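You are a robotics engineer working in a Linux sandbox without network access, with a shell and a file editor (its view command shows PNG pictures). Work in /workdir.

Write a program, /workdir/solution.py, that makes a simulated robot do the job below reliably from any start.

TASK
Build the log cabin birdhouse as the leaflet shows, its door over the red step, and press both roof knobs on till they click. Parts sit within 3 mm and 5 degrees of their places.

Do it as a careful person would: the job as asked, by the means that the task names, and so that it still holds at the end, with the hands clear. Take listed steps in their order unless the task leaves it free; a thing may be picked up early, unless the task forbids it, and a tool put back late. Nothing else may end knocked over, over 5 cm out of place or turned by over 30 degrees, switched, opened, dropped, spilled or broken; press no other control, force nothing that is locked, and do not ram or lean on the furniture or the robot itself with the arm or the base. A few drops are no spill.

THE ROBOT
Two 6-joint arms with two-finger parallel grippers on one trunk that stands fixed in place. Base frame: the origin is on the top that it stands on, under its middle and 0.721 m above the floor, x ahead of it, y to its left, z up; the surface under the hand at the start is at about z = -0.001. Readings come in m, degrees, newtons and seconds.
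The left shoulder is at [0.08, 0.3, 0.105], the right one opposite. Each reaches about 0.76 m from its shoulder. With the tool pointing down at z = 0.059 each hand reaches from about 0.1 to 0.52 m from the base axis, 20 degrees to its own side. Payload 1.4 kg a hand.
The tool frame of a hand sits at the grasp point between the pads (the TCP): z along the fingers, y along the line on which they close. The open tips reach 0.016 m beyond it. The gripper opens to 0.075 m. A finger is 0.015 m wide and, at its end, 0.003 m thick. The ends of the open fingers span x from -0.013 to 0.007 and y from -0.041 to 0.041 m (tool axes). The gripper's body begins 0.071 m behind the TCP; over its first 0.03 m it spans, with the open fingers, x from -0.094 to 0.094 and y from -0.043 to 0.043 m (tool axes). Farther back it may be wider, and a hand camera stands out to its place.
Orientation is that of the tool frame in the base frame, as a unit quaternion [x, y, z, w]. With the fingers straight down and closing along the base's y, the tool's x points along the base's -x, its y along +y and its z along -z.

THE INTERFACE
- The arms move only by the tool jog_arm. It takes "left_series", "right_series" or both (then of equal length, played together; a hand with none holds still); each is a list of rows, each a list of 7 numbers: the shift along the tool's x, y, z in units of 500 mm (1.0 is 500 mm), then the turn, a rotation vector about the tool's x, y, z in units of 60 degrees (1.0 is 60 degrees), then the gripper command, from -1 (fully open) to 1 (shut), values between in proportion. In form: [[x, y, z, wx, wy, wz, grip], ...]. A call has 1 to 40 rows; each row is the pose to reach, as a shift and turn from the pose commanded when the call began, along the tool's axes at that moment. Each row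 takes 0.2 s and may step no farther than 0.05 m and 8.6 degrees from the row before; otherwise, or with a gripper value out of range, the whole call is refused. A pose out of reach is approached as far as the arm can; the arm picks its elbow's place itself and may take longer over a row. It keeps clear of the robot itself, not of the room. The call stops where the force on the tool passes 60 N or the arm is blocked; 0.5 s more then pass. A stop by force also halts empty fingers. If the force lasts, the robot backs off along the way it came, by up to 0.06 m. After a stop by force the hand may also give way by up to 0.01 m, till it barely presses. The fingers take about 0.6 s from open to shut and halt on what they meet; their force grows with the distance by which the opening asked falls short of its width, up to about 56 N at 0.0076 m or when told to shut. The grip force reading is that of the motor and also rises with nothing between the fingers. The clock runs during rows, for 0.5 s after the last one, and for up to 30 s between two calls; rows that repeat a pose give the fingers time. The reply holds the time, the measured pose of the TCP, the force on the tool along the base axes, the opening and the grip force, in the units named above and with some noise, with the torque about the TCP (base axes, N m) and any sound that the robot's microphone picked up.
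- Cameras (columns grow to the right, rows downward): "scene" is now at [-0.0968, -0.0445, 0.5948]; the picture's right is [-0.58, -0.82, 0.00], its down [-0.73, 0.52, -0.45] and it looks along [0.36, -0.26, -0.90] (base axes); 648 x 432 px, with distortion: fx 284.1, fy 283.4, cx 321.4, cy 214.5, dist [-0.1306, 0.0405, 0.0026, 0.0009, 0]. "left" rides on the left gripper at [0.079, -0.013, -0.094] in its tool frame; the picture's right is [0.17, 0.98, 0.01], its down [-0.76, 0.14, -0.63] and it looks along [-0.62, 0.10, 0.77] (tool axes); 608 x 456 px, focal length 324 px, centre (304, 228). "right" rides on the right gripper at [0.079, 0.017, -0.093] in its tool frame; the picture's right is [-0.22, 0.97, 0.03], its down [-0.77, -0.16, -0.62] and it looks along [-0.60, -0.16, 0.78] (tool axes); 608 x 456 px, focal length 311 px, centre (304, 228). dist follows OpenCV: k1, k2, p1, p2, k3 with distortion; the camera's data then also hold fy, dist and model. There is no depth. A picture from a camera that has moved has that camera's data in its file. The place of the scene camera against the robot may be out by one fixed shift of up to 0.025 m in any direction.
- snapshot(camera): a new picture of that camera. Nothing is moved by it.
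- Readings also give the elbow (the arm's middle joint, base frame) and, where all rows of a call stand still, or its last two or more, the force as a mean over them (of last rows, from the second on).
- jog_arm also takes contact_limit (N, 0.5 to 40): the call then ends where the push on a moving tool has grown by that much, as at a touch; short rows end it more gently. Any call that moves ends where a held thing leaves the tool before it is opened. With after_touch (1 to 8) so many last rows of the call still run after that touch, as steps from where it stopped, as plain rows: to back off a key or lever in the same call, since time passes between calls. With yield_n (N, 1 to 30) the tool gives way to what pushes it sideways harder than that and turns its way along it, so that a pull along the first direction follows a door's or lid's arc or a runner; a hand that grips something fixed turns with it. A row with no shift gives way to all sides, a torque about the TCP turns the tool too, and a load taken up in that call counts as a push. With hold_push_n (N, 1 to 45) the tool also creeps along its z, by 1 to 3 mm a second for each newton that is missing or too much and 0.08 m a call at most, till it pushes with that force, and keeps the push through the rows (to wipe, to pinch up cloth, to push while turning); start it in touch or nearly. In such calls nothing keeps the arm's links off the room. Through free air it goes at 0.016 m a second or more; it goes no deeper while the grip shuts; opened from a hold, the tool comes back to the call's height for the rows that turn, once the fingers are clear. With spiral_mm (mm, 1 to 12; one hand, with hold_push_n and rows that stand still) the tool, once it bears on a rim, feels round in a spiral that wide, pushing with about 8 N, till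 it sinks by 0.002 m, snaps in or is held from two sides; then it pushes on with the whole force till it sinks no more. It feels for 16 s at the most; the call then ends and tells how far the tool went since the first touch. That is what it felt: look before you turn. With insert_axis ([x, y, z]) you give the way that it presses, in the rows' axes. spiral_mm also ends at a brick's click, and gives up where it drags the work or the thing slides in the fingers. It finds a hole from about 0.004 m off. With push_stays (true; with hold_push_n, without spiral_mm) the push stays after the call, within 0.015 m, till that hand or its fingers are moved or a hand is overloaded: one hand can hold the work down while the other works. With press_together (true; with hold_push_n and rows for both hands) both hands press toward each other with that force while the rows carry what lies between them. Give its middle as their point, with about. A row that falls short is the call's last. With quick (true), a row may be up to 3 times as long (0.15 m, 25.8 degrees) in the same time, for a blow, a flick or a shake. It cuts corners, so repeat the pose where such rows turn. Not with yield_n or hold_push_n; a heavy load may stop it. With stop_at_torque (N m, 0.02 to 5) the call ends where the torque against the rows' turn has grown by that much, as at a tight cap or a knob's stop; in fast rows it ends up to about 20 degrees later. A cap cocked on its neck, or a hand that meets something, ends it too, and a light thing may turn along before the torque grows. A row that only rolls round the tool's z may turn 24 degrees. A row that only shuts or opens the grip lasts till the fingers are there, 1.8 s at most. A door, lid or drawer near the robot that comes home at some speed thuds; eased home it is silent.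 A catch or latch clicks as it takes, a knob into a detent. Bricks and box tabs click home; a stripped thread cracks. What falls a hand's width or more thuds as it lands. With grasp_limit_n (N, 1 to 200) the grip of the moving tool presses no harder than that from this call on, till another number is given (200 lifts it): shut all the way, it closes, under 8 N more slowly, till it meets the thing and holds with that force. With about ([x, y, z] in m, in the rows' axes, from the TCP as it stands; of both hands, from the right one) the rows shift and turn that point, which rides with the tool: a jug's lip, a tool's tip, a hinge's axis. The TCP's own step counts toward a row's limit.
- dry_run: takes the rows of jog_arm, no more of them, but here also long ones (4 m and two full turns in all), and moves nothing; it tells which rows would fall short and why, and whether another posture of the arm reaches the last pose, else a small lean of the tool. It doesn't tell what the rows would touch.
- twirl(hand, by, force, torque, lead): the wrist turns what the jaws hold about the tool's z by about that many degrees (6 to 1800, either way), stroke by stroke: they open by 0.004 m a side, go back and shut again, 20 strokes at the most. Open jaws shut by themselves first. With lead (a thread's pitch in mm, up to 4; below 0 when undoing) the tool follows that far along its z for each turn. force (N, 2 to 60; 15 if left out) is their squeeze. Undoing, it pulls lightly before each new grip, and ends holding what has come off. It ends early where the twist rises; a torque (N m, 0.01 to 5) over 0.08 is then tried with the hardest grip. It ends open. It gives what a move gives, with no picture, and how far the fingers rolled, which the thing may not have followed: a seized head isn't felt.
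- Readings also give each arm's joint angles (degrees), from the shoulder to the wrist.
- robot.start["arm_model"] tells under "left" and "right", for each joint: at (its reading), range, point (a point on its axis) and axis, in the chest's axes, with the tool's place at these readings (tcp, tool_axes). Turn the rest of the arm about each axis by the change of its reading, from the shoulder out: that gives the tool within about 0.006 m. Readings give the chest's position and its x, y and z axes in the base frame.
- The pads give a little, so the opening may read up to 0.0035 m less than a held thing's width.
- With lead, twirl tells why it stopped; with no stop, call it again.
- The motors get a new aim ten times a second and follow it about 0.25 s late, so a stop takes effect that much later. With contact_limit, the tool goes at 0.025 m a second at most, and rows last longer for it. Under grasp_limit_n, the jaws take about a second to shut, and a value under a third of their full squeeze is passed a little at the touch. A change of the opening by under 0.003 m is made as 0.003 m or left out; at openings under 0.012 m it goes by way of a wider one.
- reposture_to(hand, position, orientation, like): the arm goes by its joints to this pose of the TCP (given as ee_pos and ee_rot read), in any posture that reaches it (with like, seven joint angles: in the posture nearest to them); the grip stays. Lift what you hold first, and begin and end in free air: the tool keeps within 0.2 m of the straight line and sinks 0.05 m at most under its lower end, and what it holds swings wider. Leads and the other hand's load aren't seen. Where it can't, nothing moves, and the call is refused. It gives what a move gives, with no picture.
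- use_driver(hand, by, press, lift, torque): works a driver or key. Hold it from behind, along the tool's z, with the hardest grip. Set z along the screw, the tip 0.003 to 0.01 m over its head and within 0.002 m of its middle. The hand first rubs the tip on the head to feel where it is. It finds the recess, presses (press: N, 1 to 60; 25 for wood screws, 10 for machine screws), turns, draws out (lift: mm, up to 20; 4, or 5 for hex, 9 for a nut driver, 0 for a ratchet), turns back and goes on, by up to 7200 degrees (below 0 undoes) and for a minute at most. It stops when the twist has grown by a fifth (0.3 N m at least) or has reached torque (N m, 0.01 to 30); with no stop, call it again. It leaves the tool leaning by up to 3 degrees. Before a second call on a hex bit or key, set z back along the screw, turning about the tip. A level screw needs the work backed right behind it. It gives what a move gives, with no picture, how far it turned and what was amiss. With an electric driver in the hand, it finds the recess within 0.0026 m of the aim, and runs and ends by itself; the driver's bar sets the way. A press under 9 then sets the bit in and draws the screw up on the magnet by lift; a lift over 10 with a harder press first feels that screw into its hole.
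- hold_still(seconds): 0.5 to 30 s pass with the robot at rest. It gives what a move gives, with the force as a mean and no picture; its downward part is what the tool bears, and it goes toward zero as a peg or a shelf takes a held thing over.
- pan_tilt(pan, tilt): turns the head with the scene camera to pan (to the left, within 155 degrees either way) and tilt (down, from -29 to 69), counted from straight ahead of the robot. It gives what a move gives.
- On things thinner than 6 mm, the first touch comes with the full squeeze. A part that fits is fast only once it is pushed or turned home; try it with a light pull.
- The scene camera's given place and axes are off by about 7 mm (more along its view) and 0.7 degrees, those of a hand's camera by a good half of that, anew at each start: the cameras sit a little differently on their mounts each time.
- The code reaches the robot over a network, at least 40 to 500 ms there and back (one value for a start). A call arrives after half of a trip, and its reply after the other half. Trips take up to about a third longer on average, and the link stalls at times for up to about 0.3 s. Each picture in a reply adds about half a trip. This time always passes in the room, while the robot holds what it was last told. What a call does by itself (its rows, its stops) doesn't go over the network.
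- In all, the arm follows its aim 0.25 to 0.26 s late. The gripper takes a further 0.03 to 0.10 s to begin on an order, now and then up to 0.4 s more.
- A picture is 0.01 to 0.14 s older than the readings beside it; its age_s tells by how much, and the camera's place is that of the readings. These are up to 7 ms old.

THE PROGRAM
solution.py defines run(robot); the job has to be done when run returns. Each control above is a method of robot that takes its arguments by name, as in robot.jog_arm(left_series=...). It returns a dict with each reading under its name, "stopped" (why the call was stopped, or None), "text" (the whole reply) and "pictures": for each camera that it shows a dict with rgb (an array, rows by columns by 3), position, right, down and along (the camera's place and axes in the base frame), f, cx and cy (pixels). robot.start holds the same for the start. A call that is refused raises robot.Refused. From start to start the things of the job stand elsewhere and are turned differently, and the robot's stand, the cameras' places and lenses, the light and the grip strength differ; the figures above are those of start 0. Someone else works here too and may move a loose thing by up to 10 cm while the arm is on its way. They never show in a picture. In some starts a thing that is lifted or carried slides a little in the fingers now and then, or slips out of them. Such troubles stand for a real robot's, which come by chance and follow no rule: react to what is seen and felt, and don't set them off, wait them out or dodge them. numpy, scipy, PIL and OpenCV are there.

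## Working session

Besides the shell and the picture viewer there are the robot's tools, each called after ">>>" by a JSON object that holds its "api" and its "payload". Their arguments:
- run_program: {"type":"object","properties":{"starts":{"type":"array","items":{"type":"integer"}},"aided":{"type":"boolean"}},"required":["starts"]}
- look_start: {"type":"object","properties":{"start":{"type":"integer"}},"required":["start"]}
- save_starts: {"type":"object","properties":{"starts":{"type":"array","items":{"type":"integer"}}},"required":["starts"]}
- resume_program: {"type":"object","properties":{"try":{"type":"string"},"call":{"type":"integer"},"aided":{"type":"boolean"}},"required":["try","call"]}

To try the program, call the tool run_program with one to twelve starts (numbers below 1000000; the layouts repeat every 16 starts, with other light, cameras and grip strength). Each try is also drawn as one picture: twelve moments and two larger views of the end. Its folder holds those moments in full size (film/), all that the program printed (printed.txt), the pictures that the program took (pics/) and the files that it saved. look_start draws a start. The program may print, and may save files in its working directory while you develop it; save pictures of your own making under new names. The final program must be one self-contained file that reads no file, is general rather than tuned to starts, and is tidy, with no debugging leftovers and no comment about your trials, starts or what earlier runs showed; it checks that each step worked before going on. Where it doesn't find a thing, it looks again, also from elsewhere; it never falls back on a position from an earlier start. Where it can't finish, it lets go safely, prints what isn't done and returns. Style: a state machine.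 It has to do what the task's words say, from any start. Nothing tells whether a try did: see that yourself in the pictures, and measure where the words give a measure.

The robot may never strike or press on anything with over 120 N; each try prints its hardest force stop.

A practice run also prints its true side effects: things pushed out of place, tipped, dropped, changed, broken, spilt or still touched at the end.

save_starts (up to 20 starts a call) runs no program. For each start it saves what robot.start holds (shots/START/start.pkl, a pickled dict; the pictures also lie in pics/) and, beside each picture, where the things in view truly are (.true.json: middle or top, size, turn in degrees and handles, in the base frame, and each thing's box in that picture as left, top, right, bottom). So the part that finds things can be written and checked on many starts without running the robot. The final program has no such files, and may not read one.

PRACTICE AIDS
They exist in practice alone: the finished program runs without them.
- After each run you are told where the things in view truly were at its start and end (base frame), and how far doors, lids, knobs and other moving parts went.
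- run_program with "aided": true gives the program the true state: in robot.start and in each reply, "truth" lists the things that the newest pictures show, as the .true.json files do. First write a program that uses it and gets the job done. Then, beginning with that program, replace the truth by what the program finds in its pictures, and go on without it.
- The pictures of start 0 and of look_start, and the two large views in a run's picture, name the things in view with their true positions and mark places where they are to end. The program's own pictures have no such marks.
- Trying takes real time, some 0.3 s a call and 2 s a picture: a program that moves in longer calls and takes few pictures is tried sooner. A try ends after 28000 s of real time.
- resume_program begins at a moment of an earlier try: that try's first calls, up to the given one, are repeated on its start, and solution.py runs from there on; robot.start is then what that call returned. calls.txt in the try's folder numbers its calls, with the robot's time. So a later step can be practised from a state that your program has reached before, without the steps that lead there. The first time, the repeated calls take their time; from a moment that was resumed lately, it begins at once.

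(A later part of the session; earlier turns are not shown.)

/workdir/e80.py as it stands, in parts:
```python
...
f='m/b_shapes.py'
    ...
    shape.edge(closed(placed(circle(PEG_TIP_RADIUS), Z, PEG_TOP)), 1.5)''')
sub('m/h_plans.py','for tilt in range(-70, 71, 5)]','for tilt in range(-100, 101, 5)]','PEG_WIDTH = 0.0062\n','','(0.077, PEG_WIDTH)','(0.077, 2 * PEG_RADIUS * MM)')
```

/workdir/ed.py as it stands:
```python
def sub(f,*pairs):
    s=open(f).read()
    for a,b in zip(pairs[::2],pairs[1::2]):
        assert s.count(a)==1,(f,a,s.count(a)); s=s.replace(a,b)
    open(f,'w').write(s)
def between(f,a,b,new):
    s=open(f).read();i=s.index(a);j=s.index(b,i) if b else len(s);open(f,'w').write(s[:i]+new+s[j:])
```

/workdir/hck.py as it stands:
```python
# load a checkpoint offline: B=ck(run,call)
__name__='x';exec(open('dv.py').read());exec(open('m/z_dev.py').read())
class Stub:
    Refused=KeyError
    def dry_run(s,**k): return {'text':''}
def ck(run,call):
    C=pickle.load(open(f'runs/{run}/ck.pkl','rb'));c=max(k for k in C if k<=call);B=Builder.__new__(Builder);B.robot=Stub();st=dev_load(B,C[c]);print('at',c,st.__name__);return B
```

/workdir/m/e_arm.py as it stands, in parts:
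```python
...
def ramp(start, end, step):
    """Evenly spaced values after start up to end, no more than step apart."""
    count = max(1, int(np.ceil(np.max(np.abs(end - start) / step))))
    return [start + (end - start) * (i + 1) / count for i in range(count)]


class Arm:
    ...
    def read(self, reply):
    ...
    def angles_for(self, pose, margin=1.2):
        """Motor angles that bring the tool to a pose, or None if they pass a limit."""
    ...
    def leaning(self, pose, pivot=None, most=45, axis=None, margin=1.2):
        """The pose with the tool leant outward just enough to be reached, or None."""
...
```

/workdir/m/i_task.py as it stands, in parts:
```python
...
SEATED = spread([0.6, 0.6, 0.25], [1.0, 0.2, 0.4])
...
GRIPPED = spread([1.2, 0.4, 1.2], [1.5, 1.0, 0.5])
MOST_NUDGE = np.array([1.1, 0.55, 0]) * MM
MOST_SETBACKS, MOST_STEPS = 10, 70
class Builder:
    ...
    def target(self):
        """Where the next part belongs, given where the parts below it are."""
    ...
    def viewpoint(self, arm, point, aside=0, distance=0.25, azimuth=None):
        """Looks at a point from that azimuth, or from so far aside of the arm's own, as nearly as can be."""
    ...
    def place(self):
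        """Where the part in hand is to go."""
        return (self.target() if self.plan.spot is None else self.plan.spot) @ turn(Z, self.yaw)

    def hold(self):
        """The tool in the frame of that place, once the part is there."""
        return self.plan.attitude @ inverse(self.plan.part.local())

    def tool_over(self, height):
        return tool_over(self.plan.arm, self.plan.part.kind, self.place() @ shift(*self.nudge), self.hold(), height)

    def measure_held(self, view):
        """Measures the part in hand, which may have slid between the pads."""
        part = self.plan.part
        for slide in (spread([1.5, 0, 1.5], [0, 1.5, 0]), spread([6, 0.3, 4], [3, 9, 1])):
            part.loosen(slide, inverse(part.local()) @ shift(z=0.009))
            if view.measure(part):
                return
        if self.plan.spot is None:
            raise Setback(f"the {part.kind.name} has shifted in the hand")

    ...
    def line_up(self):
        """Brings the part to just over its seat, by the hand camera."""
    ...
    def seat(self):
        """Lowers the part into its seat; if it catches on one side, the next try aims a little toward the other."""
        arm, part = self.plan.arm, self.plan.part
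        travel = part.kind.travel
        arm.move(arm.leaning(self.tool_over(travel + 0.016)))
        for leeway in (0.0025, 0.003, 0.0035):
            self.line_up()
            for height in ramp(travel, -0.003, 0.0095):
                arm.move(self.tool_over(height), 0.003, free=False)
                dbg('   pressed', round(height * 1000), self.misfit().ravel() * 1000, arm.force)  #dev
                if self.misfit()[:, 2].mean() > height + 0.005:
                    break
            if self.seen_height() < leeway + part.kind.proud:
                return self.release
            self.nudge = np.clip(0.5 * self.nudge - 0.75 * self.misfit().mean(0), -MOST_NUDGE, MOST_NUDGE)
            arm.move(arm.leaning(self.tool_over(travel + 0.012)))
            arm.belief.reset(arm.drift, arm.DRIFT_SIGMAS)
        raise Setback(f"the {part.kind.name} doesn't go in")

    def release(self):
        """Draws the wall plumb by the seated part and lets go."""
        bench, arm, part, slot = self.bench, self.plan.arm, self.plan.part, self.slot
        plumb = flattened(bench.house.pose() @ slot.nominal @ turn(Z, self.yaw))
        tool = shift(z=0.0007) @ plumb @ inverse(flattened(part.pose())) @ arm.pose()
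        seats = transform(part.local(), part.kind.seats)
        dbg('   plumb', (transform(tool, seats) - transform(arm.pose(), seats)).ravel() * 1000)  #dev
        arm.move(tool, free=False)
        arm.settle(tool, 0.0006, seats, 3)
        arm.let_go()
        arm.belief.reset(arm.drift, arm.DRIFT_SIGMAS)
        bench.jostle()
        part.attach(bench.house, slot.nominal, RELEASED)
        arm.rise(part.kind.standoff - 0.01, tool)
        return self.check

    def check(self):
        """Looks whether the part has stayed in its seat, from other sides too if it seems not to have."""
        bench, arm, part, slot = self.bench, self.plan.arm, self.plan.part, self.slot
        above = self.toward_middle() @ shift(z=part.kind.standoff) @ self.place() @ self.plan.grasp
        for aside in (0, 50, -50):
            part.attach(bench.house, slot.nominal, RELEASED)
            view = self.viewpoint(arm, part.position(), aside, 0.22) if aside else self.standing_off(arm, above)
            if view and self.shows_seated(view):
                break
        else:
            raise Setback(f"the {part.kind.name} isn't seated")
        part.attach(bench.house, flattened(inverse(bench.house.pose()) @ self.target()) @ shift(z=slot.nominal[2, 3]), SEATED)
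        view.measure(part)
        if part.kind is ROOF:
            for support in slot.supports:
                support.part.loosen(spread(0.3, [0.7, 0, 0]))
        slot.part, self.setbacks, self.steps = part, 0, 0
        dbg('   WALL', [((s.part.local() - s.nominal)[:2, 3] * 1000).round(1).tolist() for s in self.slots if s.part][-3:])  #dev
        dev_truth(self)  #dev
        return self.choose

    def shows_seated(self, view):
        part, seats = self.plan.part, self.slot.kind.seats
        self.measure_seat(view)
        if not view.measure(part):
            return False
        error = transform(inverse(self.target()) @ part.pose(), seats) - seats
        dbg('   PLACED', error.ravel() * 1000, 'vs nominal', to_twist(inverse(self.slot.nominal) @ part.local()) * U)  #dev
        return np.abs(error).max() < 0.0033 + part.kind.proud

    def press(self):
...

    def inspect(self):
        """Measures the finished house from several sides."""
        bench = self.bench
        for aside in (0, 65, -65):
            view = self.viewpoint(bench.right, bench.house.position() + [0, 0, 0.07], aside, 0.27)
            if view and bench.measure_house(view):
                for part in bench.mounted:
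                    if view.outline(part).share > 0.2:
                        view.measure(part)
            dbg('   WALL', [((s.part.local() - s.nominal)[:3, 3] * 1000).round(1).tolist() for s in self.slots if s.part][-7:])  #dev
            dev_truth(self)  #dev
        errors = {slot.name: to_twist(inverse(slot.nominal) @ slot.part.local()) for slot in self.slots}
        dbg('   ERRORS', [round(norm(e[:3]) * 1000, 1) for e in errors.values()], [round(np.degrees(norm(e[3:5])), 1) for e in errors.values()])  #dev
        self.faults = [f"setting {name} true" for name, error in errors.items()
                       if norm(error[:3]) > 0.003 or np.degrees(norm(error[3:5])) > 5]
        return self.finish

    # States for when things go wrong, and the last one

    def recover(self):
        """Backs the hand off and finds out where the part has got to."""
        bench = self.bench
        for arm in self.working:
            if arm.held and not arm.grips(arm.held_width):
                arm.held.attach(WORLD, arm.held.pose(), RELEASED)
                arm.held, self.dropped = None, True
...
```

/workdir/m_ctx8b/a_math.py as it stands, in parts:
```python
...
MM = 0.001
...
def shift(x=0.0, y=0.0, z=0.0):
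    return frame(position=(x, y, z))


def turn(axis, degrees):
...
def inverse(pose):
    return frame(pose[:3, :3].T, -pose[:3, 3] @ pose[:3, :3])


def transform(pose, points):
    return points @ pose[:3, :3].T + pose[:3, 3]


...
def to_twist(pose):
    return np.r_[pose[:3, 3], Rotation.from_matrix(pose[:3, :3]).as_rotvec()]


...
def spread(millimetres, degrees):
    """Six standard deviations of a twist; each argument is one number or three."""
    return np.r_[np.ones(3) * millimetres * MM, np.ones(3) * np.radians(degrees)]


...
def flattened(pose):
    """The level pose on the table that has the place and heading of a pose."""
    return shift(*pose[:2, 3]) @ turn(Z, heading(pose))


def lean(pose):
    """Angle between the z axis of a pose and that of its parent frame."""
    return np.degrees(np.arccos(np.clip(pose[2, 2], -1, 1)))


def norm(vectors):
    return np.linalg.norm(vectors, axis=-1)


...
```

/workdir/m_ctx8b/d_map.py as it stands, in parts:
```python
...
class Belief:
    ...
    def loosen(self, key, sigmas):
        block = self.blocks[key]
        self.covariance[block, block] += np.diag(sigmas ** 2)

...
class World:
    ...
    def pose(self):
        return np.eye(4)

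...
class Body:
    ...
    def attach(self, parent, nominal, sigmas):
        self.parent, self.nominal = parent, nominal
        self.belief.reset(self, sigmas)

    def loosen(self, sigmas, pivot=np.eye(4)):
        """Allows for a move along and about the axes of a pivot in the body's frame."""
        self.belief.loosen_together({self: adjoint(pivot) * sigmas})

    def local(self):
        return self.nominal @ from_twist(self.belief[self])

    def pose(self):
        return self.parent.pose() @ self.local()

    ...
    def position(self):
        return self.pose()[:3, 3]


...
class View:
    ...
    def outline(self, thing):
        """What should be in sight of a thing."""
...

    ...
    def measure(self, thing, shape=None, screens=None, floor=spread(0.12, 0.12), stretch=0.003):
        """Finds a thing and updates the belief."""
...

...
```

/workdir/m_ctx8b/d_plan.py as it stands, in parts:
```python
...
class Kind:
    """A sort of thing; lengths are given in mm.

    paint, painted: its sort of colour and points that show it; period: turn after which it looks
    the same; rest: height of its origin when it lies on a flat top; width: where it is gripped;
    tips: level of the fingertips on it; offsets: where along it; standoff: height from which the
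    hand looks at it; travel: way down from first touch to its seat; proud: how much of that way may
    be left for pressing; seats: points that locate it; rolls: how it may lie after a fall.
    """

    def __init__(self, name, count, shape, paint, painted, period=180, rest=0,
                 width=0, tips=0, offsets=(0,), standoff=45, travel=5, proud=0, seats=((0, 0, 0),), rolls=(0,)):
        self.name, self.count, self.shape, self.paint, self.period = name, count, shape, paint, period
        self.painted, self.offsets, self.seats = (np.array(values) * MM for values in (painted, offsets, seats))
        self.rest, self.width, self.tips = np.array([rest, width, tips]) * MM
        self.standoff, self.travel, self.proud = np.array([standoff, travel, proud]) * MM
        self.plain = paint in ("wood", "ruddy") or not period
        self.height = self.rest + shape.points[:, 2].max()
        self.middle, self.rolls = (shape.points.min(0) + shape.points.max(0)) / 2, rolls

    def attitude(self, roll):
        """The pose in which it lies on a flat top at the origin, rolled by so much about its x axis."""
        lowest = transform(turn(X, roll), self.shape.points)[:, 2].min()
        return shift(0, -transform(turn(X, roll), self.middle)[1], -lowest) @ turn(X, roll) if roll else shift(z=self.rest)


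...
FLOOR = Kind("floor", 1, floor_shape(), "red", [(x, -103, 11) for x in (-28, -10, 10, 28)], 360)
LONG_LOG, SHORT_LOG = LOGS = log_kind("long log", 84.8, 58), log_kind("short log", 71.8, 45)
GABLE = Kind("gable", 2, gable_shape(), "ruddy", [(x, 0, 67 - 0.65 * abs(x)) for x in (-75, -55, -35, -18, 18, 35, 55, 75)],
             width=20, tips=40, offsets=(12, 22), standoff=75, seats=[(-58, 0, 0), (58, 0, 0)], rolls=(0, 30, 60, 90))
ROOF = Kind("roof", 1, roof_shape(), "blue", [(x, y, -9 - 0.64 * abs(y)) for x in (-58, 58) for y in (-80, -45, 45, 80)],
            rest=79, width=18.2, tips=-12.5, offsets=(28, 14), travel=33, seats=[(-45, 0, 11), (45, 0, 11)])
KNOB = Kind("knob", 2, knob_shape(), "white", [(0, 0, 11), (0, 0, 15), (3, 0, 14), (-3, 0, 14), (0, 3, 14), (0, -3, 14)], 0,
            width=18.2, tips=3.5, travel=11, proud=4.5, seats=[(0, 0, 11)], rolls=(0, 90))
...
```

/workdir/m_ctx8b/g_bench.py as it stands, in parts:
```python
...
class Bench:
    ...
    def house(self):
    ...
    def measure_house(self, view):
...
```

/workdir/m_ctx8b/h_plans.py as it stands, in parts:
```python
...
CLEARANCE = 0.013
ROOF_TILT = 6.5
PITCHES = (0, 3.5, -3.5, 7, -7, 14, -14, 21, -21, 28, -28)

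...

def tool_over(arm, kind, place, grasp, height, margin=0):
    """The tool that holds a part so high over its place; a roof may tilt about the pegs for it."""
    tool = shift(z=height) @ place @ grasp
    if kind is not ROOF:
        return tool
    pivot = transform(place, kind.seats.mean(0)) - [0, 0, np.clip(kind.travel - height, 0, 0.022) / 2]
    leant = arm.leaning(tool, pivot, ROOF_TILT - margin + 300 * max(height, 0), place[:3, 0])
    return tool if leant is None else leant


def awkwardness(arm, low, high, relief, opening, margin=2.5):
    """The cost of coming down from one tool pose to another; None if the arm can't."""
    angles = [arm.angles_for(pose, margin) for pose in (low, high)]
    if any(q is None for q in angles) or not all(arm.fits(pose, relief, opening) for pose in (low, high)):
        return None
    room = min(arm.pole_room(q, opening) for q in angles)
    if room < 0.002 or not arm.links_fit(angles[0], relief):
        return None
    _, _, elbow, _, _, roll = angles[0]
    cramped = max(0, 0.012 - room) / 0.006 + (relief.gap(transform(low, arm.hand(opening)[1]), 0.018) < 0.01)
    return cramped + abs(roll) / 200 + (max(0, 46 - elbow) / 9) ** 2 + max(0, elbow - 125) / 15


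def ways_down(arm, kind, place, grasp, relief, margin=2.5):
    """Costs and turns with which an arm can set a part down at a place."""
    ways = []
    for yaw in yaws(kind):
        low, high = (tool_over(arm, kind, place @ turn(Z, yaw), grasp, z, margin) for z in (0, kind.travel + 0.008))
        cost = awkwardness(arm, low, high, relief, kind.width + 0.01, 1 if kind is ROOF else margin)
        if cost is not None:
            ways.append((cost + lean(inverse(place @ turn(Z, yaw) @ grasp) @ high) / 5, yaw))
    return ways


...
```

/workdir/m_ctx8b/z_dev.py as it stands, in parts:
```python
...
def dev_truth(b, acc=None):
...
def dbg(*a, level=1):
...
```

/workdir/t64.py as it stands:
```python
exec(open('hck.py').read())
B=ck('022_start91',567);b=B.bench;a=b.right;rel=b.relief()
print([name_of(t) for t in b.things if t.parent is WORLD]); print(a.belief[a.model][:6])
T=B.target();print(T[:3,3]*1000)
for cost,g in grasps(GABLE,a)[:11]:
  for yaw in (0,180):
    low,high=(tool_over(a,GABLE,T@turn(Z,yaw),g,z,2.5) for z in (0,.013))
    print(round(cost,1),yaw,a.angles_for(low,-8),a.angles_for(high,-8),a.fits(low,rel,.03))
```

```bash
cd /workdir && for s in 95 93 98; do awk '/== inspect/,/== finish/' runs/022_start$s/dbg.txt | grep -E "fit|surprise|ERRORS" | sed 's/np.float64//g; s/[()]//g; s/  */ /g' | cut -c1-150; grep FINAL runs/022_start$s/dbg.txt | sed 's/long log/L/g; s/short log/S/g' | cut -c1-420; echo; done
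```

```text
 fit 121 floor@229,-333 n=949 sc=0.75 m=0.59 [-0.1 -0.3 -1.5 0.3 0. 0.1] sd [1. 1. 0.6 0.2 0.2 0.4]
 fit 121 floor@229,-333 n=147 sc=0.79 m=0.67 [-0.1 0.1 -0.3 -0. -0.1 0.2] sd [0.8 0.8 0.6 0.2 0.2 0.3]
 fit 121 long log@186,-320 n=48 sc=0.79 m=0.64 [-1.2 -0.4 0.3 -0. -0. -0. ] sd [1.6 1.5 0.6 0.6 0.2 0.8]
 fit 121 long log@186,-321 n=31 sc=0.85 m=0.67 [ 0.4 -7.2 0.3 0. 0. 0.2] sd [1.7 1.7 0.5 0.6 0.2 1. ]
 fit 121 roof@230,-334 n=312 sc=0.82 m=0.64 [ 1.5 0. -1.6 -0.1 0.2 -0.1] sd [1.9 1.9 0.6 0.3 0.2 1.1]
 fit 121 knob@186,-320 n=67 sc=0.76 m=0.71 [ 0.5 1.3 0.5 0.3 0. -0. ] sd [1. 1. 0.6 1. 0.2 0.6]
 fit 122 floor@229,-333 n=748 sc=0.73 m=0.54 [ 1.3 -2.5 -1.2 -0.5 -0.4 0.2] sd [1.2 1.2 0.7 0.2 0.2 0.3]
 fit 122 floor@229,-333 n=119 sc=0.81 m=0.58 [ 0. -1.2 0.2 -0. -0. 0.1] sd [1. 0.9 0.6 0.2 0.2 0.3]
 fit 122 roof@229,-333 n=284 sc=0.77 m=0.52 [ 0.3 0.1 -1.4 -0.3 0.2 0.1] sd [0.7 0.6 0.6 0.2 0.2 0.3]
 fit 122 knob@185,-320 n=61 sc=0.81 m=0.69 [-0.7 -0. 0.2 -0.1 0. 0.1] sd [0.4 0.6 0.6 0.9 0.2 0.6]
 fit 122 knob@271,-347 n=68 sc=0.80 m=0.75 [-0.6 0.7 0.5 -0.1 0. -0.1] sd [1.3 1.3 0.7 0.9 0.2 0.7]
 fit 123 floor@229,-333 n=515 sc=0.80 m=0.68 [-0.2 1.3 -0.3 0.4 -0. -0.6] sd [1.3 1.3 0.7 0.3 0.3 0.3]
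 fit 123 floor@229,-333 n=75 sc=0.84 m=0.61 [ 0.4 0.6 -0.2 0. -0.1 -0.2] sd [1. 1. 0.7 0.2 0.2 0.3]
 fit 123 roof@229,-334 n=286 sc=0.82 m=0.79 [ 0.3 0.9 -0.7 -0.1 0.5 -0.3] sd [0.6 0.8 0.7 0.2 0.2 0.3]
 fit 123 knob@185,-320 n=68 sc=0.78 m=0.70 [ 0.7 -0.9 0.4 0.1 -0. -0. ] sd [0.4 0.4 0.5 0.8 0.3 0.6]
 fit 123 knob@270,-347 n=70 sc=0.79 m=0.75 [ 0.5 -0.2 0.2 0.1 0. 0. ] sd [0.6 0.8 0.6 0.9 0.3 0.7]
 ERRORS [0.7, 1.0, 2.5, 4.1, 5.9, 7.3, 4.6, 6.2, 3.8, 2.7, 0.8, 1.9, 1.5, 1.6, 1.1, 1.4, 0.6] [0.5, 0.7, 0.1, 0.7, 0.2, 0.3, 0.2, 0.5, 0.3, 0.5, 0.2, 
FINAL {'L 6': [0.4, -0.6, 0.5], 'L 2': [0.4, -0.6, 0.5], 'S 1': [-0.5, -0.5, 0.5], 'S 3': [0.4, -0.3, 0.5], 'L 5': [-0.9, -0.4, 0.5], 'L 4': [0.4, -0.6, 0.5], 'S 5': [0.2, 0.7, 0.5], 'S 2': [0.2, -1.4, 0.5], 'L 3': [-0.7, -1.4, 0.5], 'L 1': [0.0, -0.1, 0.5], 'S 4': [0.2, -1.4, 0.5], 'S 6': [0.2, -1.4, 0.5], 'door gable': [-0.9, -0.4, 0.5], 'plain gable': [0.4, -0.6, 0.5], 'roof': [-0.3, -0.5, 0.0], 'knob 1': [-0.9, -

 fit 127 floor@382,-313 n=348 sc=0.79 m=0.72 [ 0.3 -0.6 0.2 0.1 -0.4 0.1] sd [1.3 1.3 0.8 0.2 0.3 0.5]
 fit 127 floor@382,-313 n=28 sc=0.84 m=0.67 [ 0.3 -0.3 0.1 -0.1 -0. 0.1] sd [1. 1. 0.7 0.2 0.2 0.5]
 fit 127 roof@382,-314 n=196 sc=0.83 m=0.76 [-0.7 0.2 -0.7 0.6 -0. -0.1] sd [2.1 2.2 0.7 0.3 0.2 1.2]
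 fit 127 knob@392,-270 n=68 sc=0.80 m=0.73 [-0.6 -0.1 0.4 0.2 0. 0.1] sd [1.2 1. 0.7 0.8 0.3 0.7]
 fit 128 floor@382,-314 n=616 sc=0.75 m=0.59 [ 1.7 0.8 -1. 0.1 -0.2 0.2] sd [1.3 1.3 0.7 0.3 0.3 0.4]
 fit 128 floor@382,-313 n=95 sc=0.77 m=0.60 [-0.9 -0.7 -0.2 -0. 0. 0.4] sd [1. 1. 0.7 0.2 0.2 0.4]
 fit 128 roof@381,-315 n=248 sc=0.79 m=0.62 [ 0.5 -1. -0.9 -0.2 -0.5 0. ] sd [0.7 0.8 0.7 0.3 0.2 0.3]
 fit 128 knob@370,-358 n=26 sc=0.87 m=0.67 [ 0.5 0.4 0.2 -0. 0. 0.1] sd [1.4 1.2 0.7 0.8 0.3 0.7]
 fit 129 floor@382,-314 n=549 sc=0.75 m=0.55 [-0.5 2.2 -0.8 0.2 -0.1 0.3] sd [1.3 1.3 0.8 0.3 0.3 0.4]
 fit 129 floor@382,-314 n=93 sc=0.78 m=0.52 [ 0.5 1.2 -0. -0.2 -0. 0. ] sd [1. 1. 0.7 0.2 0.2 0.3]
 fit 129 roof@382,-314 n=229 sc=0.78 m=0.60 [ 0.1 0.7 -0.8 -0.1 0.4 -0. ] sd [0.6 0.7 0.7 0.2 0.2 0.3]
 fit 129 knob@392,-270 n=71 sc=0.78 m=0.71 [-0.7 0.5 0.6 0.1 0. 0. ] sd [0.8 0.5 0.6 0.7 0.3 0.6]
 ERRORS [0.4, 0.7, 0.6, 0.4, 0.5, 3.2, 0.8, 1.3, 2.1, 1.3, 1.9, 2.8, 2.1, 1.3, 1.3, 1.6, 1.0] [0.5, 0.4, 0.1, 0.6, 0.3, 0.4, 0.3, 0.8, 0.4, 0.4, 0.5, 
FINAL {'L 6': [0.4, -0.6, 0.5], 'S 1': [1.3, 0.6, 0.5], 'S 2': [0.8, 0.6, 0.5], 'L 3': [0.9, 0.6, 0.5], 'S 3': [0.5, -0.6, 0.5], 'S 6': [1.3, -1.4, 0.5], 'L 2': [1.2, 0.6, 0.5], 'L 1': [0.9, 0.6, 0.5], 'S 4': [1.0, -0.4, 0.5], 'S 5': [0.5, -0.6, 0.5], 'door gable': [0.2, -0.6, 0.5], 'plain gable': [0.4, -0.6, 0.5], 'roof': [-0.2, -0.7, 0.0], 'knob 2': [0.4, -0.6, 0.5], 'knob 1': [0.2, -0.6, 0.5], 'L 5': [1.1, -0.4, 0

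 fit 149 floor@338,-254 n=500 sc=0.73 m=0.57 [ 1.1 -1.4 -1.5 -0.3 0.1 0.1] sd [1.2 1.2 0.7 0.2 0.2 0.5]
 fit 149 floor@338,-254 n=0 sc=0.00 m=0.00 [0. 0. 0. 0. 0. 0.] sd [0.9 0.9 0.7 0.2 0.2 0.4]
 fit 149 knob@292,-260 n=42 sc=0.86 m=0.69 [ 1.1 0.7 0.4 -0. 0. -0.2] sd [1.2 1.2 0.8 0.9 0.3 0.8]
 fit 149 roof@338,-255 n=207 sc=0.84 m=0.75 [-0.2 -0.3 -1.3 0.2 0.1 0.1] sd [2. 2. 0.7 0.3 0.3 1.2]
 fit 150 floor@338,-254 n=583 sc=0.75 m=0.59 [ 1. 0.2 -0.3 0.2 -0.4 0.2] sd [1.3 1.3 0.7 0.3 0.2 0.5]
 fit 150 floor@338,-254 n=80 sc=0.73 m=0.41 [ 0.9 0.2 0.4 0.4 -0.1 0.4] sd [1. 1. 0.7 0.2 0.2 0.4]
 fit 150 knob@382,-251 n=67 sc=0.82 m=0.77 [-1.7 0.5 0.2 -0.1 -0. -0.3] sd [1.4 1.4 0.9 0.9 0.3 0.7]
 fit 150 knob@292,-259 n=67 sc=0.81 m=0.77 [-1.3 -0.3 0.1 -0.1 -0.1 0.1] sd [0.7 0.8 0.7 0.9 0.3 0.6]
 fit 150 roof@338,-256 n=250 sc=0.79 m=0.64 [-0. -0.9 -0.9 -0.1 0.2 -0. ] sd [0.5 0.5 0.5 0.2 0.2 0.3]
 fit 151 floor@338,-254 n=545 sc=0.78 m=0.62 [-0.5 1. -0.3 0.3 0.2 -0.2] sd [1.4 1.4 0.8 0.3 0.3 0.4]
 fit 151 floor@338,-254 n=90 sc=0.80 m=0.54 [-0.9 2.1 0.3 0.2 0.2 0. ] sd [1. 1. 0.7 0.2 0.2 0.4]
 fit 151 knob@382,-252 n=68 sc=0.81 m=0.77 [ 1.1 -0.5 0.3 -0. 0. 0.1] sd [0.9 0.9 0.8 0.9 0.3 0.7]
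 fit 151 knob@292,-260 n=68 sc=0.81 m=0.72 [ 1. -0.6 0.4 0.1 0. -0.1] sd [0.6 0.5 0.6 0.8 0.3 0.6]
 fit 151 roof@337,-255 n=239 sc=0.81 m=0.71 [ 0. 0.8 -0.5 -0.1 0.1 -0.3] sd [0.3 0.5 0.4 0.2 0.2 0.3]
 ERRORS [0.4, 0.7, 1.5, 1.1, 1.6, 1.9, 2.5, 0.7, 1.8, 1.6, 3.2, 2.0, 3.2, 1.8, 1.8, 2.9, 1.0] [0.4, 0.4, 0.4, 0.8, 0.6, 0.3, 0.4, 1.2, 0.7, 0.4, 0.3, 
FINAL {'L 5': [-0.7, -1.1, -0.5], 'L 4': [0.4, -0.6, 0.5], 'S 1': [0.5, 0.1, 0.5], 'S 2': [0.4, 0.0, 0.5], 'L 6': [1.4, -0.7, -0.5], 'L 3': [0.4, -0.3, 0.5], 'S 3': [0.5, 0.1, 0.5], 'S 4': [0.3, -1.0, 0.5], 'L 2': [0.4, -0.6, 0.5], 'L 1': [0.4, -0.3, 0.5], 'S 5': [0.5, 0.1, -0.5], 'S 6': [1.3, -1.1, -0.5], 'door gable': [0.3, -1.3, -0.5], 'plain gable': [2.3, -0.8, -0.5], 'roof': [1.9, -0.1, 0.0], 'knob 2': [2.3, -0.
```

```bash
cd /workdir && cat > t71.py <<'E'
import glob,sys,re,numpy as np
np.set_printoptions(precision=1,suppress=True,linewidth=200,sign=' ')
E=[]
for d in sorted(sum((glob.glob('runs/'+g) for g in sys.argv[1:]),[])):
    L=open(d+'/dbg.txt').read().splitlines()
    w=[l for l in L if 'WALL' in l];f=[l for l in L if l.startswith('FINAL')]
    if not f or not any('== inspect' in l for l in L): continue
    w=np.array(eval(w[-1].split('WALL')[1]))[-3:];f=eval(f[0][6:])
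    t=np.array([f[k][:3] for k in('roof','knob 1','knob 2','door gable','plain gable') if k in f])
    k=max(f,key=lambda k:np.linalg.norm(f[k][:3]))
    i=[j for j,l in enumerate(L) if '== choose knob 1' in l][0]
    tr=[l for l in L[:i] if 'TRUTH' in l][-1];tr=np.array([v[:3] for v in eval(tr.split('TRUTH')[1]).values()])
    print(d[5:],'est',w.mean(0)[:2],'roofz',w[0,2],'true',t.mean(0)[:2],'before knobs',tr.mean(0)[:2],k,f[k],round(np.linalg.norm(f[k][:3]),1));E.append(np.r_[w.mean(0)[:2],t.mean(0)[:2]])
E=np.array(E);print('true sd',E[:,2:].std(0),E[:,2:].mean(0),'diff',(E[:,:2]-E[:,2:]).std(0),(E[:,:2]-E[:,2:]).mean(0))
E
python t71.py '020_*' '022_*'
```

```text
020_start76 est [ 0.4  0.1] roofz -0.1 true [ 0.5  0.3] before knobs [ 0.1  0.2] short log 1 [-1.4, 0.9, 0.5] 1.7
020_start77 est [-1.2 -0.7] roofz -0.3 true [-1.6 -0.6] before knobs [-1.2 -0.6] plain gable [-2.7, -0.2, 0.5] 2.8
020_start78 est [ 0.7  0.5] roofz -0.1 true [ 0.4  0.4] before knobs [ 0.8 -0.2] long log 4 [-1.6, -0.6, 0.5] 1.8
020_start79 est [-0.7  1.2] roofz -0.3 true [-0.1  1.2] before knobs [ 0.2  0.4] roof [0.1, 1.7, 0.0] 1.7
020_start80 est [ 0.5 -0.4] roofz -0.2 true [ 0.9 -0.6] before knobs [ 1.2 -0.6] short log 4 [0.3, -1.9, -0.5] 2.0
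020_start81 est [ 0.   0.5] roofz -0.2 true [-1.4 -0.3] before knobs [-1.6 -0.3] roof [-2.0, -1.3, 0.0] 2.4
020_start82 est [-0.9 -0.1] roofz -0.2 true [-0.3 -0.8] before knobs [-0.1 -0.5] short log 4 [1.3, -1.1, 0.5] 1.8
020_start83 est [-0.4  0.7] roofz -0.2 true [-1.   0.4] before knobs [-0.9 -0.7] long log 3 [-1.6, 0.6, 0.5] 1.8
020_start84 est [-1.3  0.4] roofz -0.2 true [-0.1  0.6] before knobs [ 0.4  0.6] short log 3 [-0.8, -0.6, 0.5] 1.1
020_start85 est [-0.2  0.4] roofz -0.2 true [-0.3  0. ] before knobs [-0.3  0. ] short log 3 [-1.3, 2.0, 0.5] 2.4
020_start86 est [-1.2 -0.4] roofz -0.1 true [-1.  -0.4] before knobs [-2.  -0.3] door gable [-1.7, -0.6, -0.5] 1.9
020_start87 est [-0.6  0. ] roofz -0.1 true [-0.9  0.2] before knobs [-1.4  0.3] short log 3 [-2.0, -0.2, -0.5] 2.1
022_start88 est [ 0.6 -0.4] roofz -0.3 true [ 1.  0.] before knobs [ 0.3  0.1] short log 3 [1.7, 1.0, -0.5] 2.0
022_start89 est [ 0.5 -0. ] roofz -0.2 true [ 1.3 -0.6] before knobs [ 1.1 -0.7] plain gable [2.0, -1.0, -0.5] 2.3
022_start90 est [-0.5  0.3] roofz -0.2 true [-0.9 -0.4] before knobs [-0.9 -0.5] short log 4 [-0.7, -1.8, 0.5] 2.0
022_start92 est [-0.2  0.2] roofz -0.2 true [-0.4 -0.5] before knobs [-0.4 -0.5] short log 5 [-1.1, -1.1, 0.5] 1.6
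022_start93 est [-1.  -0.8] roofz -0.3 true [ 0.2 -0.6] before knobs [ 0.5 -0.6] short log 6 [1.3, -1.4, 0.5] 2.0
022_start95 est [-0.5  0.8] roofz -0.4 true [-0.3 -0.5] before knobs [ 0.  -0.4] long log 3 [-0.7, -1.4, 0.5] 1.6
022_start96 est [-0.5  0.9] roofz -0.2 true [-0.2  0. ] before knobs [-0.8  0. ] door gable [-1.5, -0.1, -0.5] 1.6
022_start97 est [ 1.7 -0.2] roofz -0.2 true [ 0.4  0.6] before knobs [ 0.3  0.3] plain gable [0.2, 1.5, -0.5] 1.6
022_start98 est [-1.7  0.8] roofz -0.2 true [ 1.4 -0.9] before knobs [ 0.9 -0.7] plain gable [2.3, -0.8, -0.5] 2.5
022_start99 est [-0.1 -0.3] roofz -0.2 true [ 0.1 -0.1] before knobs [-0.   0.4] short log 3 [0.5, 1.1, 0.5] 1.3
true sd [ 0.8  0.5] [-0.1 -0.1] diff [ 0.9  0.6] [-0.2  0.3]
```

```bash
cd /workdir && cp -r m m_ctx9a && cat > t72.py <<'E'
exec(open('hck.py').read())
import io,contextlib
for d in sorted(sum((glob.glob('runs/'+g) for g in sys.argv[1:]),[])):
    L=open(d+'/dbg.txt').read().splitlines()
    idx=[i for i,l in enumerate(L) if l.startswith('== seat roof')]
    if not idx: continue
    with contextlib.redirect_stdout(io.StringIO()): B=ck(d[5:],int(L[idx[0]].split()[-1]))
    B.nudge=np.zeros(3)
    le=[lean(B.tool_over(z)@inverse(B.hold())) for z in (0,.036)]
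    j=[i for i,l in enumerate(L) if i>idx[0] and 'SEEN' in l][0]
    pr=[l for l in L[idx[0]:j] if 'pressed' in l][-1]
    print(d[5:],np.array(le),B.bench.right.angles_for(B.tool_over(0),-5)[3].round(1),pr[:75],L[j][:50])
E
python t72.py '020_*' '022_*'
```

```text
020_start76 [0.1 0.9] 79.1    pressed -3 [ 0.9  0.3 -0.3  0.9  0.4 -0.3] [ 3.  -0.3  1.7]    SEEN [-0.5  0.1 -0.1 -0.5 -0.1 -0.2]
020_start77 [0.1 3.9] 82.3    pressed -3 [-0.2  0.6 -0.5 -0.2  0.7 -0.8] [3.5 0.8 0. ]    SEEN [-0.3  0.3 -0.5 -0.3  0.2 -0.5]
020_start78 [0.1 0.1] 76.1    pressed -3 [-0.1  0.6 -0.4 -0.2  0.4 -0.9] [ 2.  -0.2  0.9]    SEEN [ 0.1  0.2  0.2  0.1  0.2 -0.4]
020_start79 [0. 0.] 76.2    pressed -3 [-0.   0.7 -1.  -0.   0.5 -1.2] [ 0.9 -0.1  1. ]    SEEN [ 0.2 -0.1 -0.6  0.2 -0.2 -0.2]
020_start80 [0.1 0.1] 77.8    pressed -3 [ 0.1 -0.1  0.4  0.1  0.1 -0.3] [1.  0.8 3.8]    SEEN [-0.1 -0.2  0.1 -0.1  0.2 -0.4]
020_start81 [0.1 3. ] 81.1    pressed -3 [-0.2  0.5 -0.4 -0.2  0.6 -0.5] [ 0.  -1.8  2.1]    SEEN [-0.8  0.2 -1.  -0.8  0.4 -0.3]
020_start82 [0.1 0.1] 77.1    pressed -3 [-1.   0.6 -0.1 -1.   0.8 -0.6] [0.6 1.5 0.6]    SEEN [-0.8  0.8  0.1 -0.8  1.1 -0.1]
020_start83 [0.1 0.1] 77.7    pressed -3 [-0.5 -0.1 -0.3 -0.5 -0.2 -0.8] [ 1.5 -0.1  0.7]    SEEN [-0.3  0.3 -0.4 -0.3 -0.2 -0.7]
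020_start84 [0.1 6.4] 84.5    pressed -3 [-0.9 -0.8 -0.2 -0.9 -0.9 -0.4] [ 2.4 -0.9  2.4]    SEEN [ 0.  -1.8  0.2  0.  -1.6  0.1]
020_start85 [0.1 0.1] 76.3    pressed -3 [-0.1 -0.2 -0.7 -0.1 -0.  -1. ] [2.4 0.9 0.1]    SEEN [ 0.7 -0.4  0.8  0.7 -0.2  0.5]
020_start86 [0.1 0.1] 75.9    pressed -3 [ 0.6  0.2 -0.4  0.6  0.1 -1.3] [1.7 1.  2.2]    SEEN [ 0.6  0.  -0.1  0.6 -0.1 -0.8]
020_start87 [0.  8.5] 85.3    pressed -3 [-0.1  1.  -0.7 -0.1  1.  -0.6] [2.2 1.1 2.3]    SEEN [-0.6  0.6 -1.7 -0.6  0.9 -1.6]
022_start88 [0.1 0.1] 76.5    pressed -3 [-0.1 -0.2 -0.1 -0.1  0.1 -0.8] [0.2 0.9 2.8]    SEEN [ 0.3  0.1 -0.   0.3  0.3 -0.7]
022_start89 [0.1 0.1] 72.6    pressed -3 [ 0.   0.5  0.6  0.   0.  -0.3] [1.4 0.3 2.5]    SEEN [ 0.3  0.5 -0.   0.3 -0.1 -0.6]
022_start90 [0.1 5.4] 82.2    pressed -3 [ 0.3  0.7 -0.3  0.3  1.2 -0.4] [1.6 0.7 2.1]    SEEN [-0.2  0.5 -0.4 -0.2  0.8 -0.2]
022_start92 [0.1 0.1] 77.4    pressed -3 [-0.8  0.4 -0.  -0.8  0.  -0.1] [ 2.  -0.3  2.1]    SEEN [-0.6 -0.1  0.5 -0.6 -0.4  0.7]
022_start93 [0.1 2.4] 81.1    pressed -3 [-0.  -0.1 -0.7 -0.  -0.1 -0.7] [ 1.1 -0.2  0.7]    SEEN [-0.1 -0.5 -0.4 -0.1 -0.5 -0.4]
022_start94 [0.1 0.1] 75.9    pressed -3 [-0.9 -0.2 -0.4 -0.9  0.2 -1.1] [ 0.5 -0.2  3.2]    SEEN [-1.4  0.2 -0.9 -1.4  0.5 -1.3]
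022_start95 [0. 0.] 77.1    pressed -3 [ 0.5  0.5 -0.6  0.5  0.4 -1.3] [ 2.1 -0.7  2.6]    SEEN [ 1.4  0.6 -0.5  1.3  0.5 -1.4]
022_start96 [0.1 0.1] 77.1    pressed -3 [-0.3 -0.3  0.4 -0.3  0.1 -0.5] [0.5 0.4 2.2]    SEEN [-0.1  0.6  0.1 -0.1  0.9 -0.5]
022_start97 [0.1 3.5] 81.5    pressed -3 [-0.3 -0.1 -0.1 -0.3  0.1 -0.4] [ 1.2 -0.4  1.6]    SEEN [ 0.7 -0.4 -0.2  0.7  0.3 -0.7]
022_start98 [0.1 0.1] 77.2    pressed -3 [-0.6 -0.5 -0.1 -0.6 -0.6 -0.8] [2.  0.4 1. ]    SEEN [-0.2  0.   0.6 -0.2 -0.3 -0.1]
022_start99 [0.1 0.1] 77.5    pressed -3 [-0.1 -0.2  0.2 -0.1 -0.4 -0.5] [ 0.4 -1.2 -1.6]    SEEN [-0.7  0.1 -0.4 -0.7 -0.2 -0.7]
```

```bash
cd /workdir && cat > p1.py <<'E'
from ed import *
sub('m/d_plan.py',
"""be left for pressing; seats: points that locate it; rolls: how it may lie after a fall.
""","""be left for pressing; seats: points that locate it; tilt: how far it may tilt about them as it goes
    in; rolls: how it may lie after a fall.
""",
"seats=((0, 0, 0),), rolls=(0,)):","seats=((0, 0, 0),), tilt=0, rolls=(0,)):",
"self.middle, self.rolls = (shape.points.min(0) + shape.points.max(0)) / 2, rolls","self.middle, self.tilt, self.rolls = (shape.points.min(0) + shape.points.max(0)) / 2, tilt, rolls",
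"""             width=20, tips=40, offsets=(12, 22), standoff=75, seats=[(-58, 0, 0), (58, 0, 0)], rolls=(0, 30, 60, 90))""",
"""             width=20, tips=40, offsets=(12, 22), standoff=75, seats=[(-58, 0, 0), (58, 0, 0)], tilt=6, rolls=(0, 30, 60, 90))""",
"seats=[(-45, 0, 11), (45, 0, 11)])","seats=[(-45, 0, 11), (45, 0, 11)], tilt=7.5)")
sub('m/h_plans.py',"ROOF_TILT = 6.5\n","")
between('m/h_plans.py','def tool_over','def awkwardness','''def tool_over(arm, kind, place, grasp, height, margin=0):
    """The tool that holds a part so high over its place; where the wrist can't bend that far, a tall part may tilt."""
    tool = shift(z=height) @ place @ grasp
    if not kind.tilt:
        return tool
    pivot = transform(place, kind.seats.mean(0)) - [0, 0, np.clip(kind.travel - height, 0, 0.022) / 2]
    leant = arm.leaning(tool, pivot, kind.tilt - margin + 300 * max(height, 0), place[:3, 0], max(margin, 1.2))
    return tool if leant is None else leant


''')
sub('m/h_plans.py',"kind.width + 0.01, 1 if kind is ROOF else margin)","kind.width + 0.01, margin)")
sub('m/i_task.py',
'''    def measure_held(self, view):''','''    def hang(self):
        """How far over its seat a roof that has to be tilted meets the gables; it slides the rest of the way."""
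        upright = inverse(self.place() @ self.hold())
        heights = (z for z in np.arange(10) * 0.002 if EAVES_DIP * lean(upright @ self.tool_over(z)) < z + 0.002)
        return next(heights, 0.02) if self.plan.part.kind is ROOF else 0

    def measure_held(self, view):''',
"MOST_NUDGE = ","EAVES_DIP = 2.6 * MM\nMOST_NUDGE = ",
"""            self.line_up()
            for height in ramp(travel, -0.003, 0.0095):""","""            self.line_up()
            hang = self.hang()
            for height in ramp(travel, hang - 0.003, 0.0095):""",
"leeway + part.kind.proud:","leeway + hang + part.kind.proud:",
"""        plumb = flattened(bench.house.pose() @ slot.nominal @ turn(Z, self.yaw))
        tool = shift(z=0.0007) @ plumb @ inverse(flattened(part.pose())) @ arm.pose()
""","""        self.nudge = np.zeros(3)
        seated = flattened(arm.pose() @ inverse(self.tool_over(self.hang())) @ self.place())
        plumb = flattened(bench.house.pose() @ slot.nominal @ turn(Z, self.yaw))
        tool = shift(z=0.0007) @ plumb @ inverse(seated) @ arm.pose()
""",
"""        part.attach(bench.house, flattened(inverse(bench.house.pose()) @ self.target()) @ shift(z=slot.nominal[2, 3]), SEATED)
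        view.measure(part)
        if part.kind is ROOF:
            for support in slot.supports:
                support.part.loosen(spread(0.3, [0.7, 0, 0]))
""","""        if part.kind is ROOF:
            self.follow_roof()
        part.attach(bench.house, flattened(inverse(bench.house.pose()) @ self.target()) @ shift(z=slot.nominal[2, 3]), SEATED)
        view.measure(part)
""",
"""        return np.abs(error).max() < 0.0033 + part.kind.proud
""",'''        return (np.abs(error) < 0.0033 + part.kind.proud + np.array([0.001, 0.0025, 0]) * (part.kind is ROOF)).all()

    def follow_roof(self):
        """The gables, now out of sight, have gone along with the roof as it was drawn plumb."""
        drawn = (self.plan.part.local() - inverse(self.bench.house.pose()) @ self.target())[0, 3]
        for support in self.slot.supports:
            support.part.nominal = shift(0.7 * drawn) @ support.part.nominal
            support.part.loosen(spread([0.3 + 0.3 * abs(drawn) / MM, 0.3, 0.3], [0.7, 0, 0]))
''')
between('m/i_task.py','    def inspect(self)','    # States for when things go wrong','''    def inspect(self):
        """Measures the roof and the knobs from several sides; they show whether the walls under them stand true."""
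        bench, tops = self.bench, [slot for slot in self.slots if slot.kind in (ROOF, KNOB)]
        for aside in (0, 65, -65):
            view = self.viewpoint(bench.right, bench.house.position() + [0, 0, 0.07], aside, 0.27)
            if view and bench.measure_house(view):
                for slot in tops:
                    if view.outline(slot.part).share > 0.2:
                        view.measure(slot.part)
            dbg('   WALL', [((s.part.local() - s.nominal)[:3, 3] * 1000).round(1).tolist() for s in self.slots if s.part][-7:])  #dev
            dev_truth(self)  #dev
        errors = {slot.name: to_twist(inverse(slot.nominal) @ slot.part.local()) for slot in tops}
        dbg('   ERRORS', np.array([[norm(e[:3]) * 1000, np.degrees(norm(e[3:5]))] for e in errors.values()]).T.ravel())  #dev
        self.faults = [f"setting {name} true" for name, error in errors.items()
                       if norm(error[:3]) > 0.003 or np.degrees(norm(error[3:5])) > 5]
        return self.finish

''')
E
python p1.py && python t64.py && python t67.py; sed -n 78,104p m/d_map.py
```

```text
at 567 choose
['leaflet@-66,-218', 'floor@371,-262', 'roof@210,-605', 'gable@244,-5', 'gable@287,-3', 'knob@272,165', 'knob@130,114']
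[ 1.3 -0.1 -0.6 -3.  -3.3 -1.4]
[ 417.1 -258.2   75.5]
1.0 0 [ 0.3 19.8 80.5 83.2 92.9 88.4] [ 0.3 18.8 78.9 84.8 92.9 88.3] True
1.0 180 [  9.8  20.3  79.6  83.3  93.  -82.1] [  9.9  19.4  78.   84.9  93.1 -82.1] True
1.4 0 [-1.4 20.  80.8 82.9 89.4 86.7] [-1.4 19.6 78.4 85.3 89.4 86.6] True
1.4 180 [ 11.5  20.8  79.7  83.3  96.4 -80.5] [ 11.6  19.8  78.1  84.9  96.6 -80.4] True
1.4 0 [ 2.  19.7 80.  83.7 96.4 90.1] [ 2.  18.7 78.4 85.3 96.4 90. ] True
1.4 180 [  8.1  20.1  79.4  83.5  89.4 -83.8] [  8.2  19.1  77.8  85.1  89.5 -83.8] True
1.7 0 [-3.  20.4 81.1 82.8 85.9 85. ] [-3.1 20.  78.7 85.1 85.9 84.9] True
1.7 180 [ 13.1  21.3  79.7  83.5  99.9 -78.8] [ 13.2  20.3  78.1  85.1 100.1 -78.7] True
1.7 0 [ 3.7 19.7 79.5 84.3 99.9 91.8] [ 3.7 18.1 78.7 85.1 99.9 91.8] True
1.7 180 [  6.4  19.9  79.2  83.8  85.9 -85.5] [  6.4  18.9  77.6  85.4  86.  -85.5] True
2.4 0 [-6.1 21.4 81.7 82.8 79.1 81.6] [-6.2 21.  79.4 85.1 79.  81.5] True
2.4 180 [ 16.2  22.7  79.6  84.  106.7 -75.5] [ 16.4  21.1  78.9  84.9 107.  -75.2] True
2.4 0 [  7.2  19.6  79.2  85.  107.   95.4] [  7.3  17.3  79.3  85.2 107.1  95.5] True
2.4 180 [  2.9  20.   78.7  84.8  78.9 -89. ] [  2.9  17.7  78.8  84.9  78.9 -89.1] True
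2.1 0 [-9.  23.  82.1 83.2 72.3 78.1] [-9.1 22.5 79.9 85.5 72.2 78.1] True
2.1 180 [ 19.   24.6  79.5  84.9 113.3 -72. ] [ 19.3  22.4  79.7  85.2 113.8 -71.6] True
3.1 0 [ 10.8  18.8  80.5  84.9 114.1  99.4] [ 11.   16.5  80.7  85.1 114.3  99.6] True
3.1 180 [ -0.5  20.   79.   85.4  71.9 -92.8] [ -0.7  17.1  80.   84.9  71.7 -92.9] True
2.8 0 [-11.6  25.   82.4  84.   65.8  74.5] [-11.8  23.4  81.8  85.   65.5  74.2] True
2.8 180 [ 21.7  26.   80.8  85.  119.9 -68.1] [ 22.   23.8  80.9  85.3 120.5 -67.6] True
3.8 0 [ 14.4  18.6  81.6  85.5 121.1 103.9] [ 14.8  15.7  82.7  85.1 121.6 104.4] True
3.8 180 [ -4.1  19.3  80.8  85.3  64.8 -97. ] [ -4.3  16.4  81.8  84.8  64.5 -97.3] True
at 547 choose
0 [29.4  0.   3.6] [-12.1 -14.3 109.9  81.9  89.2   5.9] None True True True
[[  79.  -304.   105.9]
 [  14.2 -289.8  361.4]
 [ 258.2 -342.   398.1]
 [ 261.7 -342.8  324.2]]
0.15282743583811276 0.31098282998082166
180 [29.4  0.   3.6] None None True True False
[('leaflet@-122,-297', np.float64(-14.474128719864702))]
at 558 recover
0 [30.   0.   5.1] [-11.3 -20.2 112.2  78.6  89.8   6.8] [-11.3 -17.6 100.7  87.4  89.8   6.8] True True True
[[  79.1 -303.7  105.7]
 [ -11.7 -285.3  353. ]
 [ 230.2 -333.6  406. ]
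 [ 242.5 -336.2  333.1]]
0.16164843408060814 0.2979067515263468
180 [30.   0.   5.1] None None True True False
[('leaflet@-122,-297', np.float64(-14.455900255103284))]

WORLD = World()


class Body:
    """A frame that is fixed to a parent, up to an error that the belief estimates."""

    def __init__(self, belief, parent, nominal, sigmas):
        self.belief = belief
        self.attach(parent, nominal, sigmas)

    def attach(self, parent, nominal, sigmas):
        self.parent, self.nominal = parent, nominal
        self.belief.reset(self, sigmas)

    def loosen(self, sigmas, pivot=np.eye(4)):
        """Allows for a move along and about the axes of a pivot in the body's frame."""
        self.belief.loosen_together({self: adjoint(pivot) * sigmas})

    def local(self):
        return self.nominal @ from_twist(self.belief[self])

    def pose(self):
        return self.parent.pose() @ self.local()

    def keys(self):
        return [self] + self.parent.keys()
```

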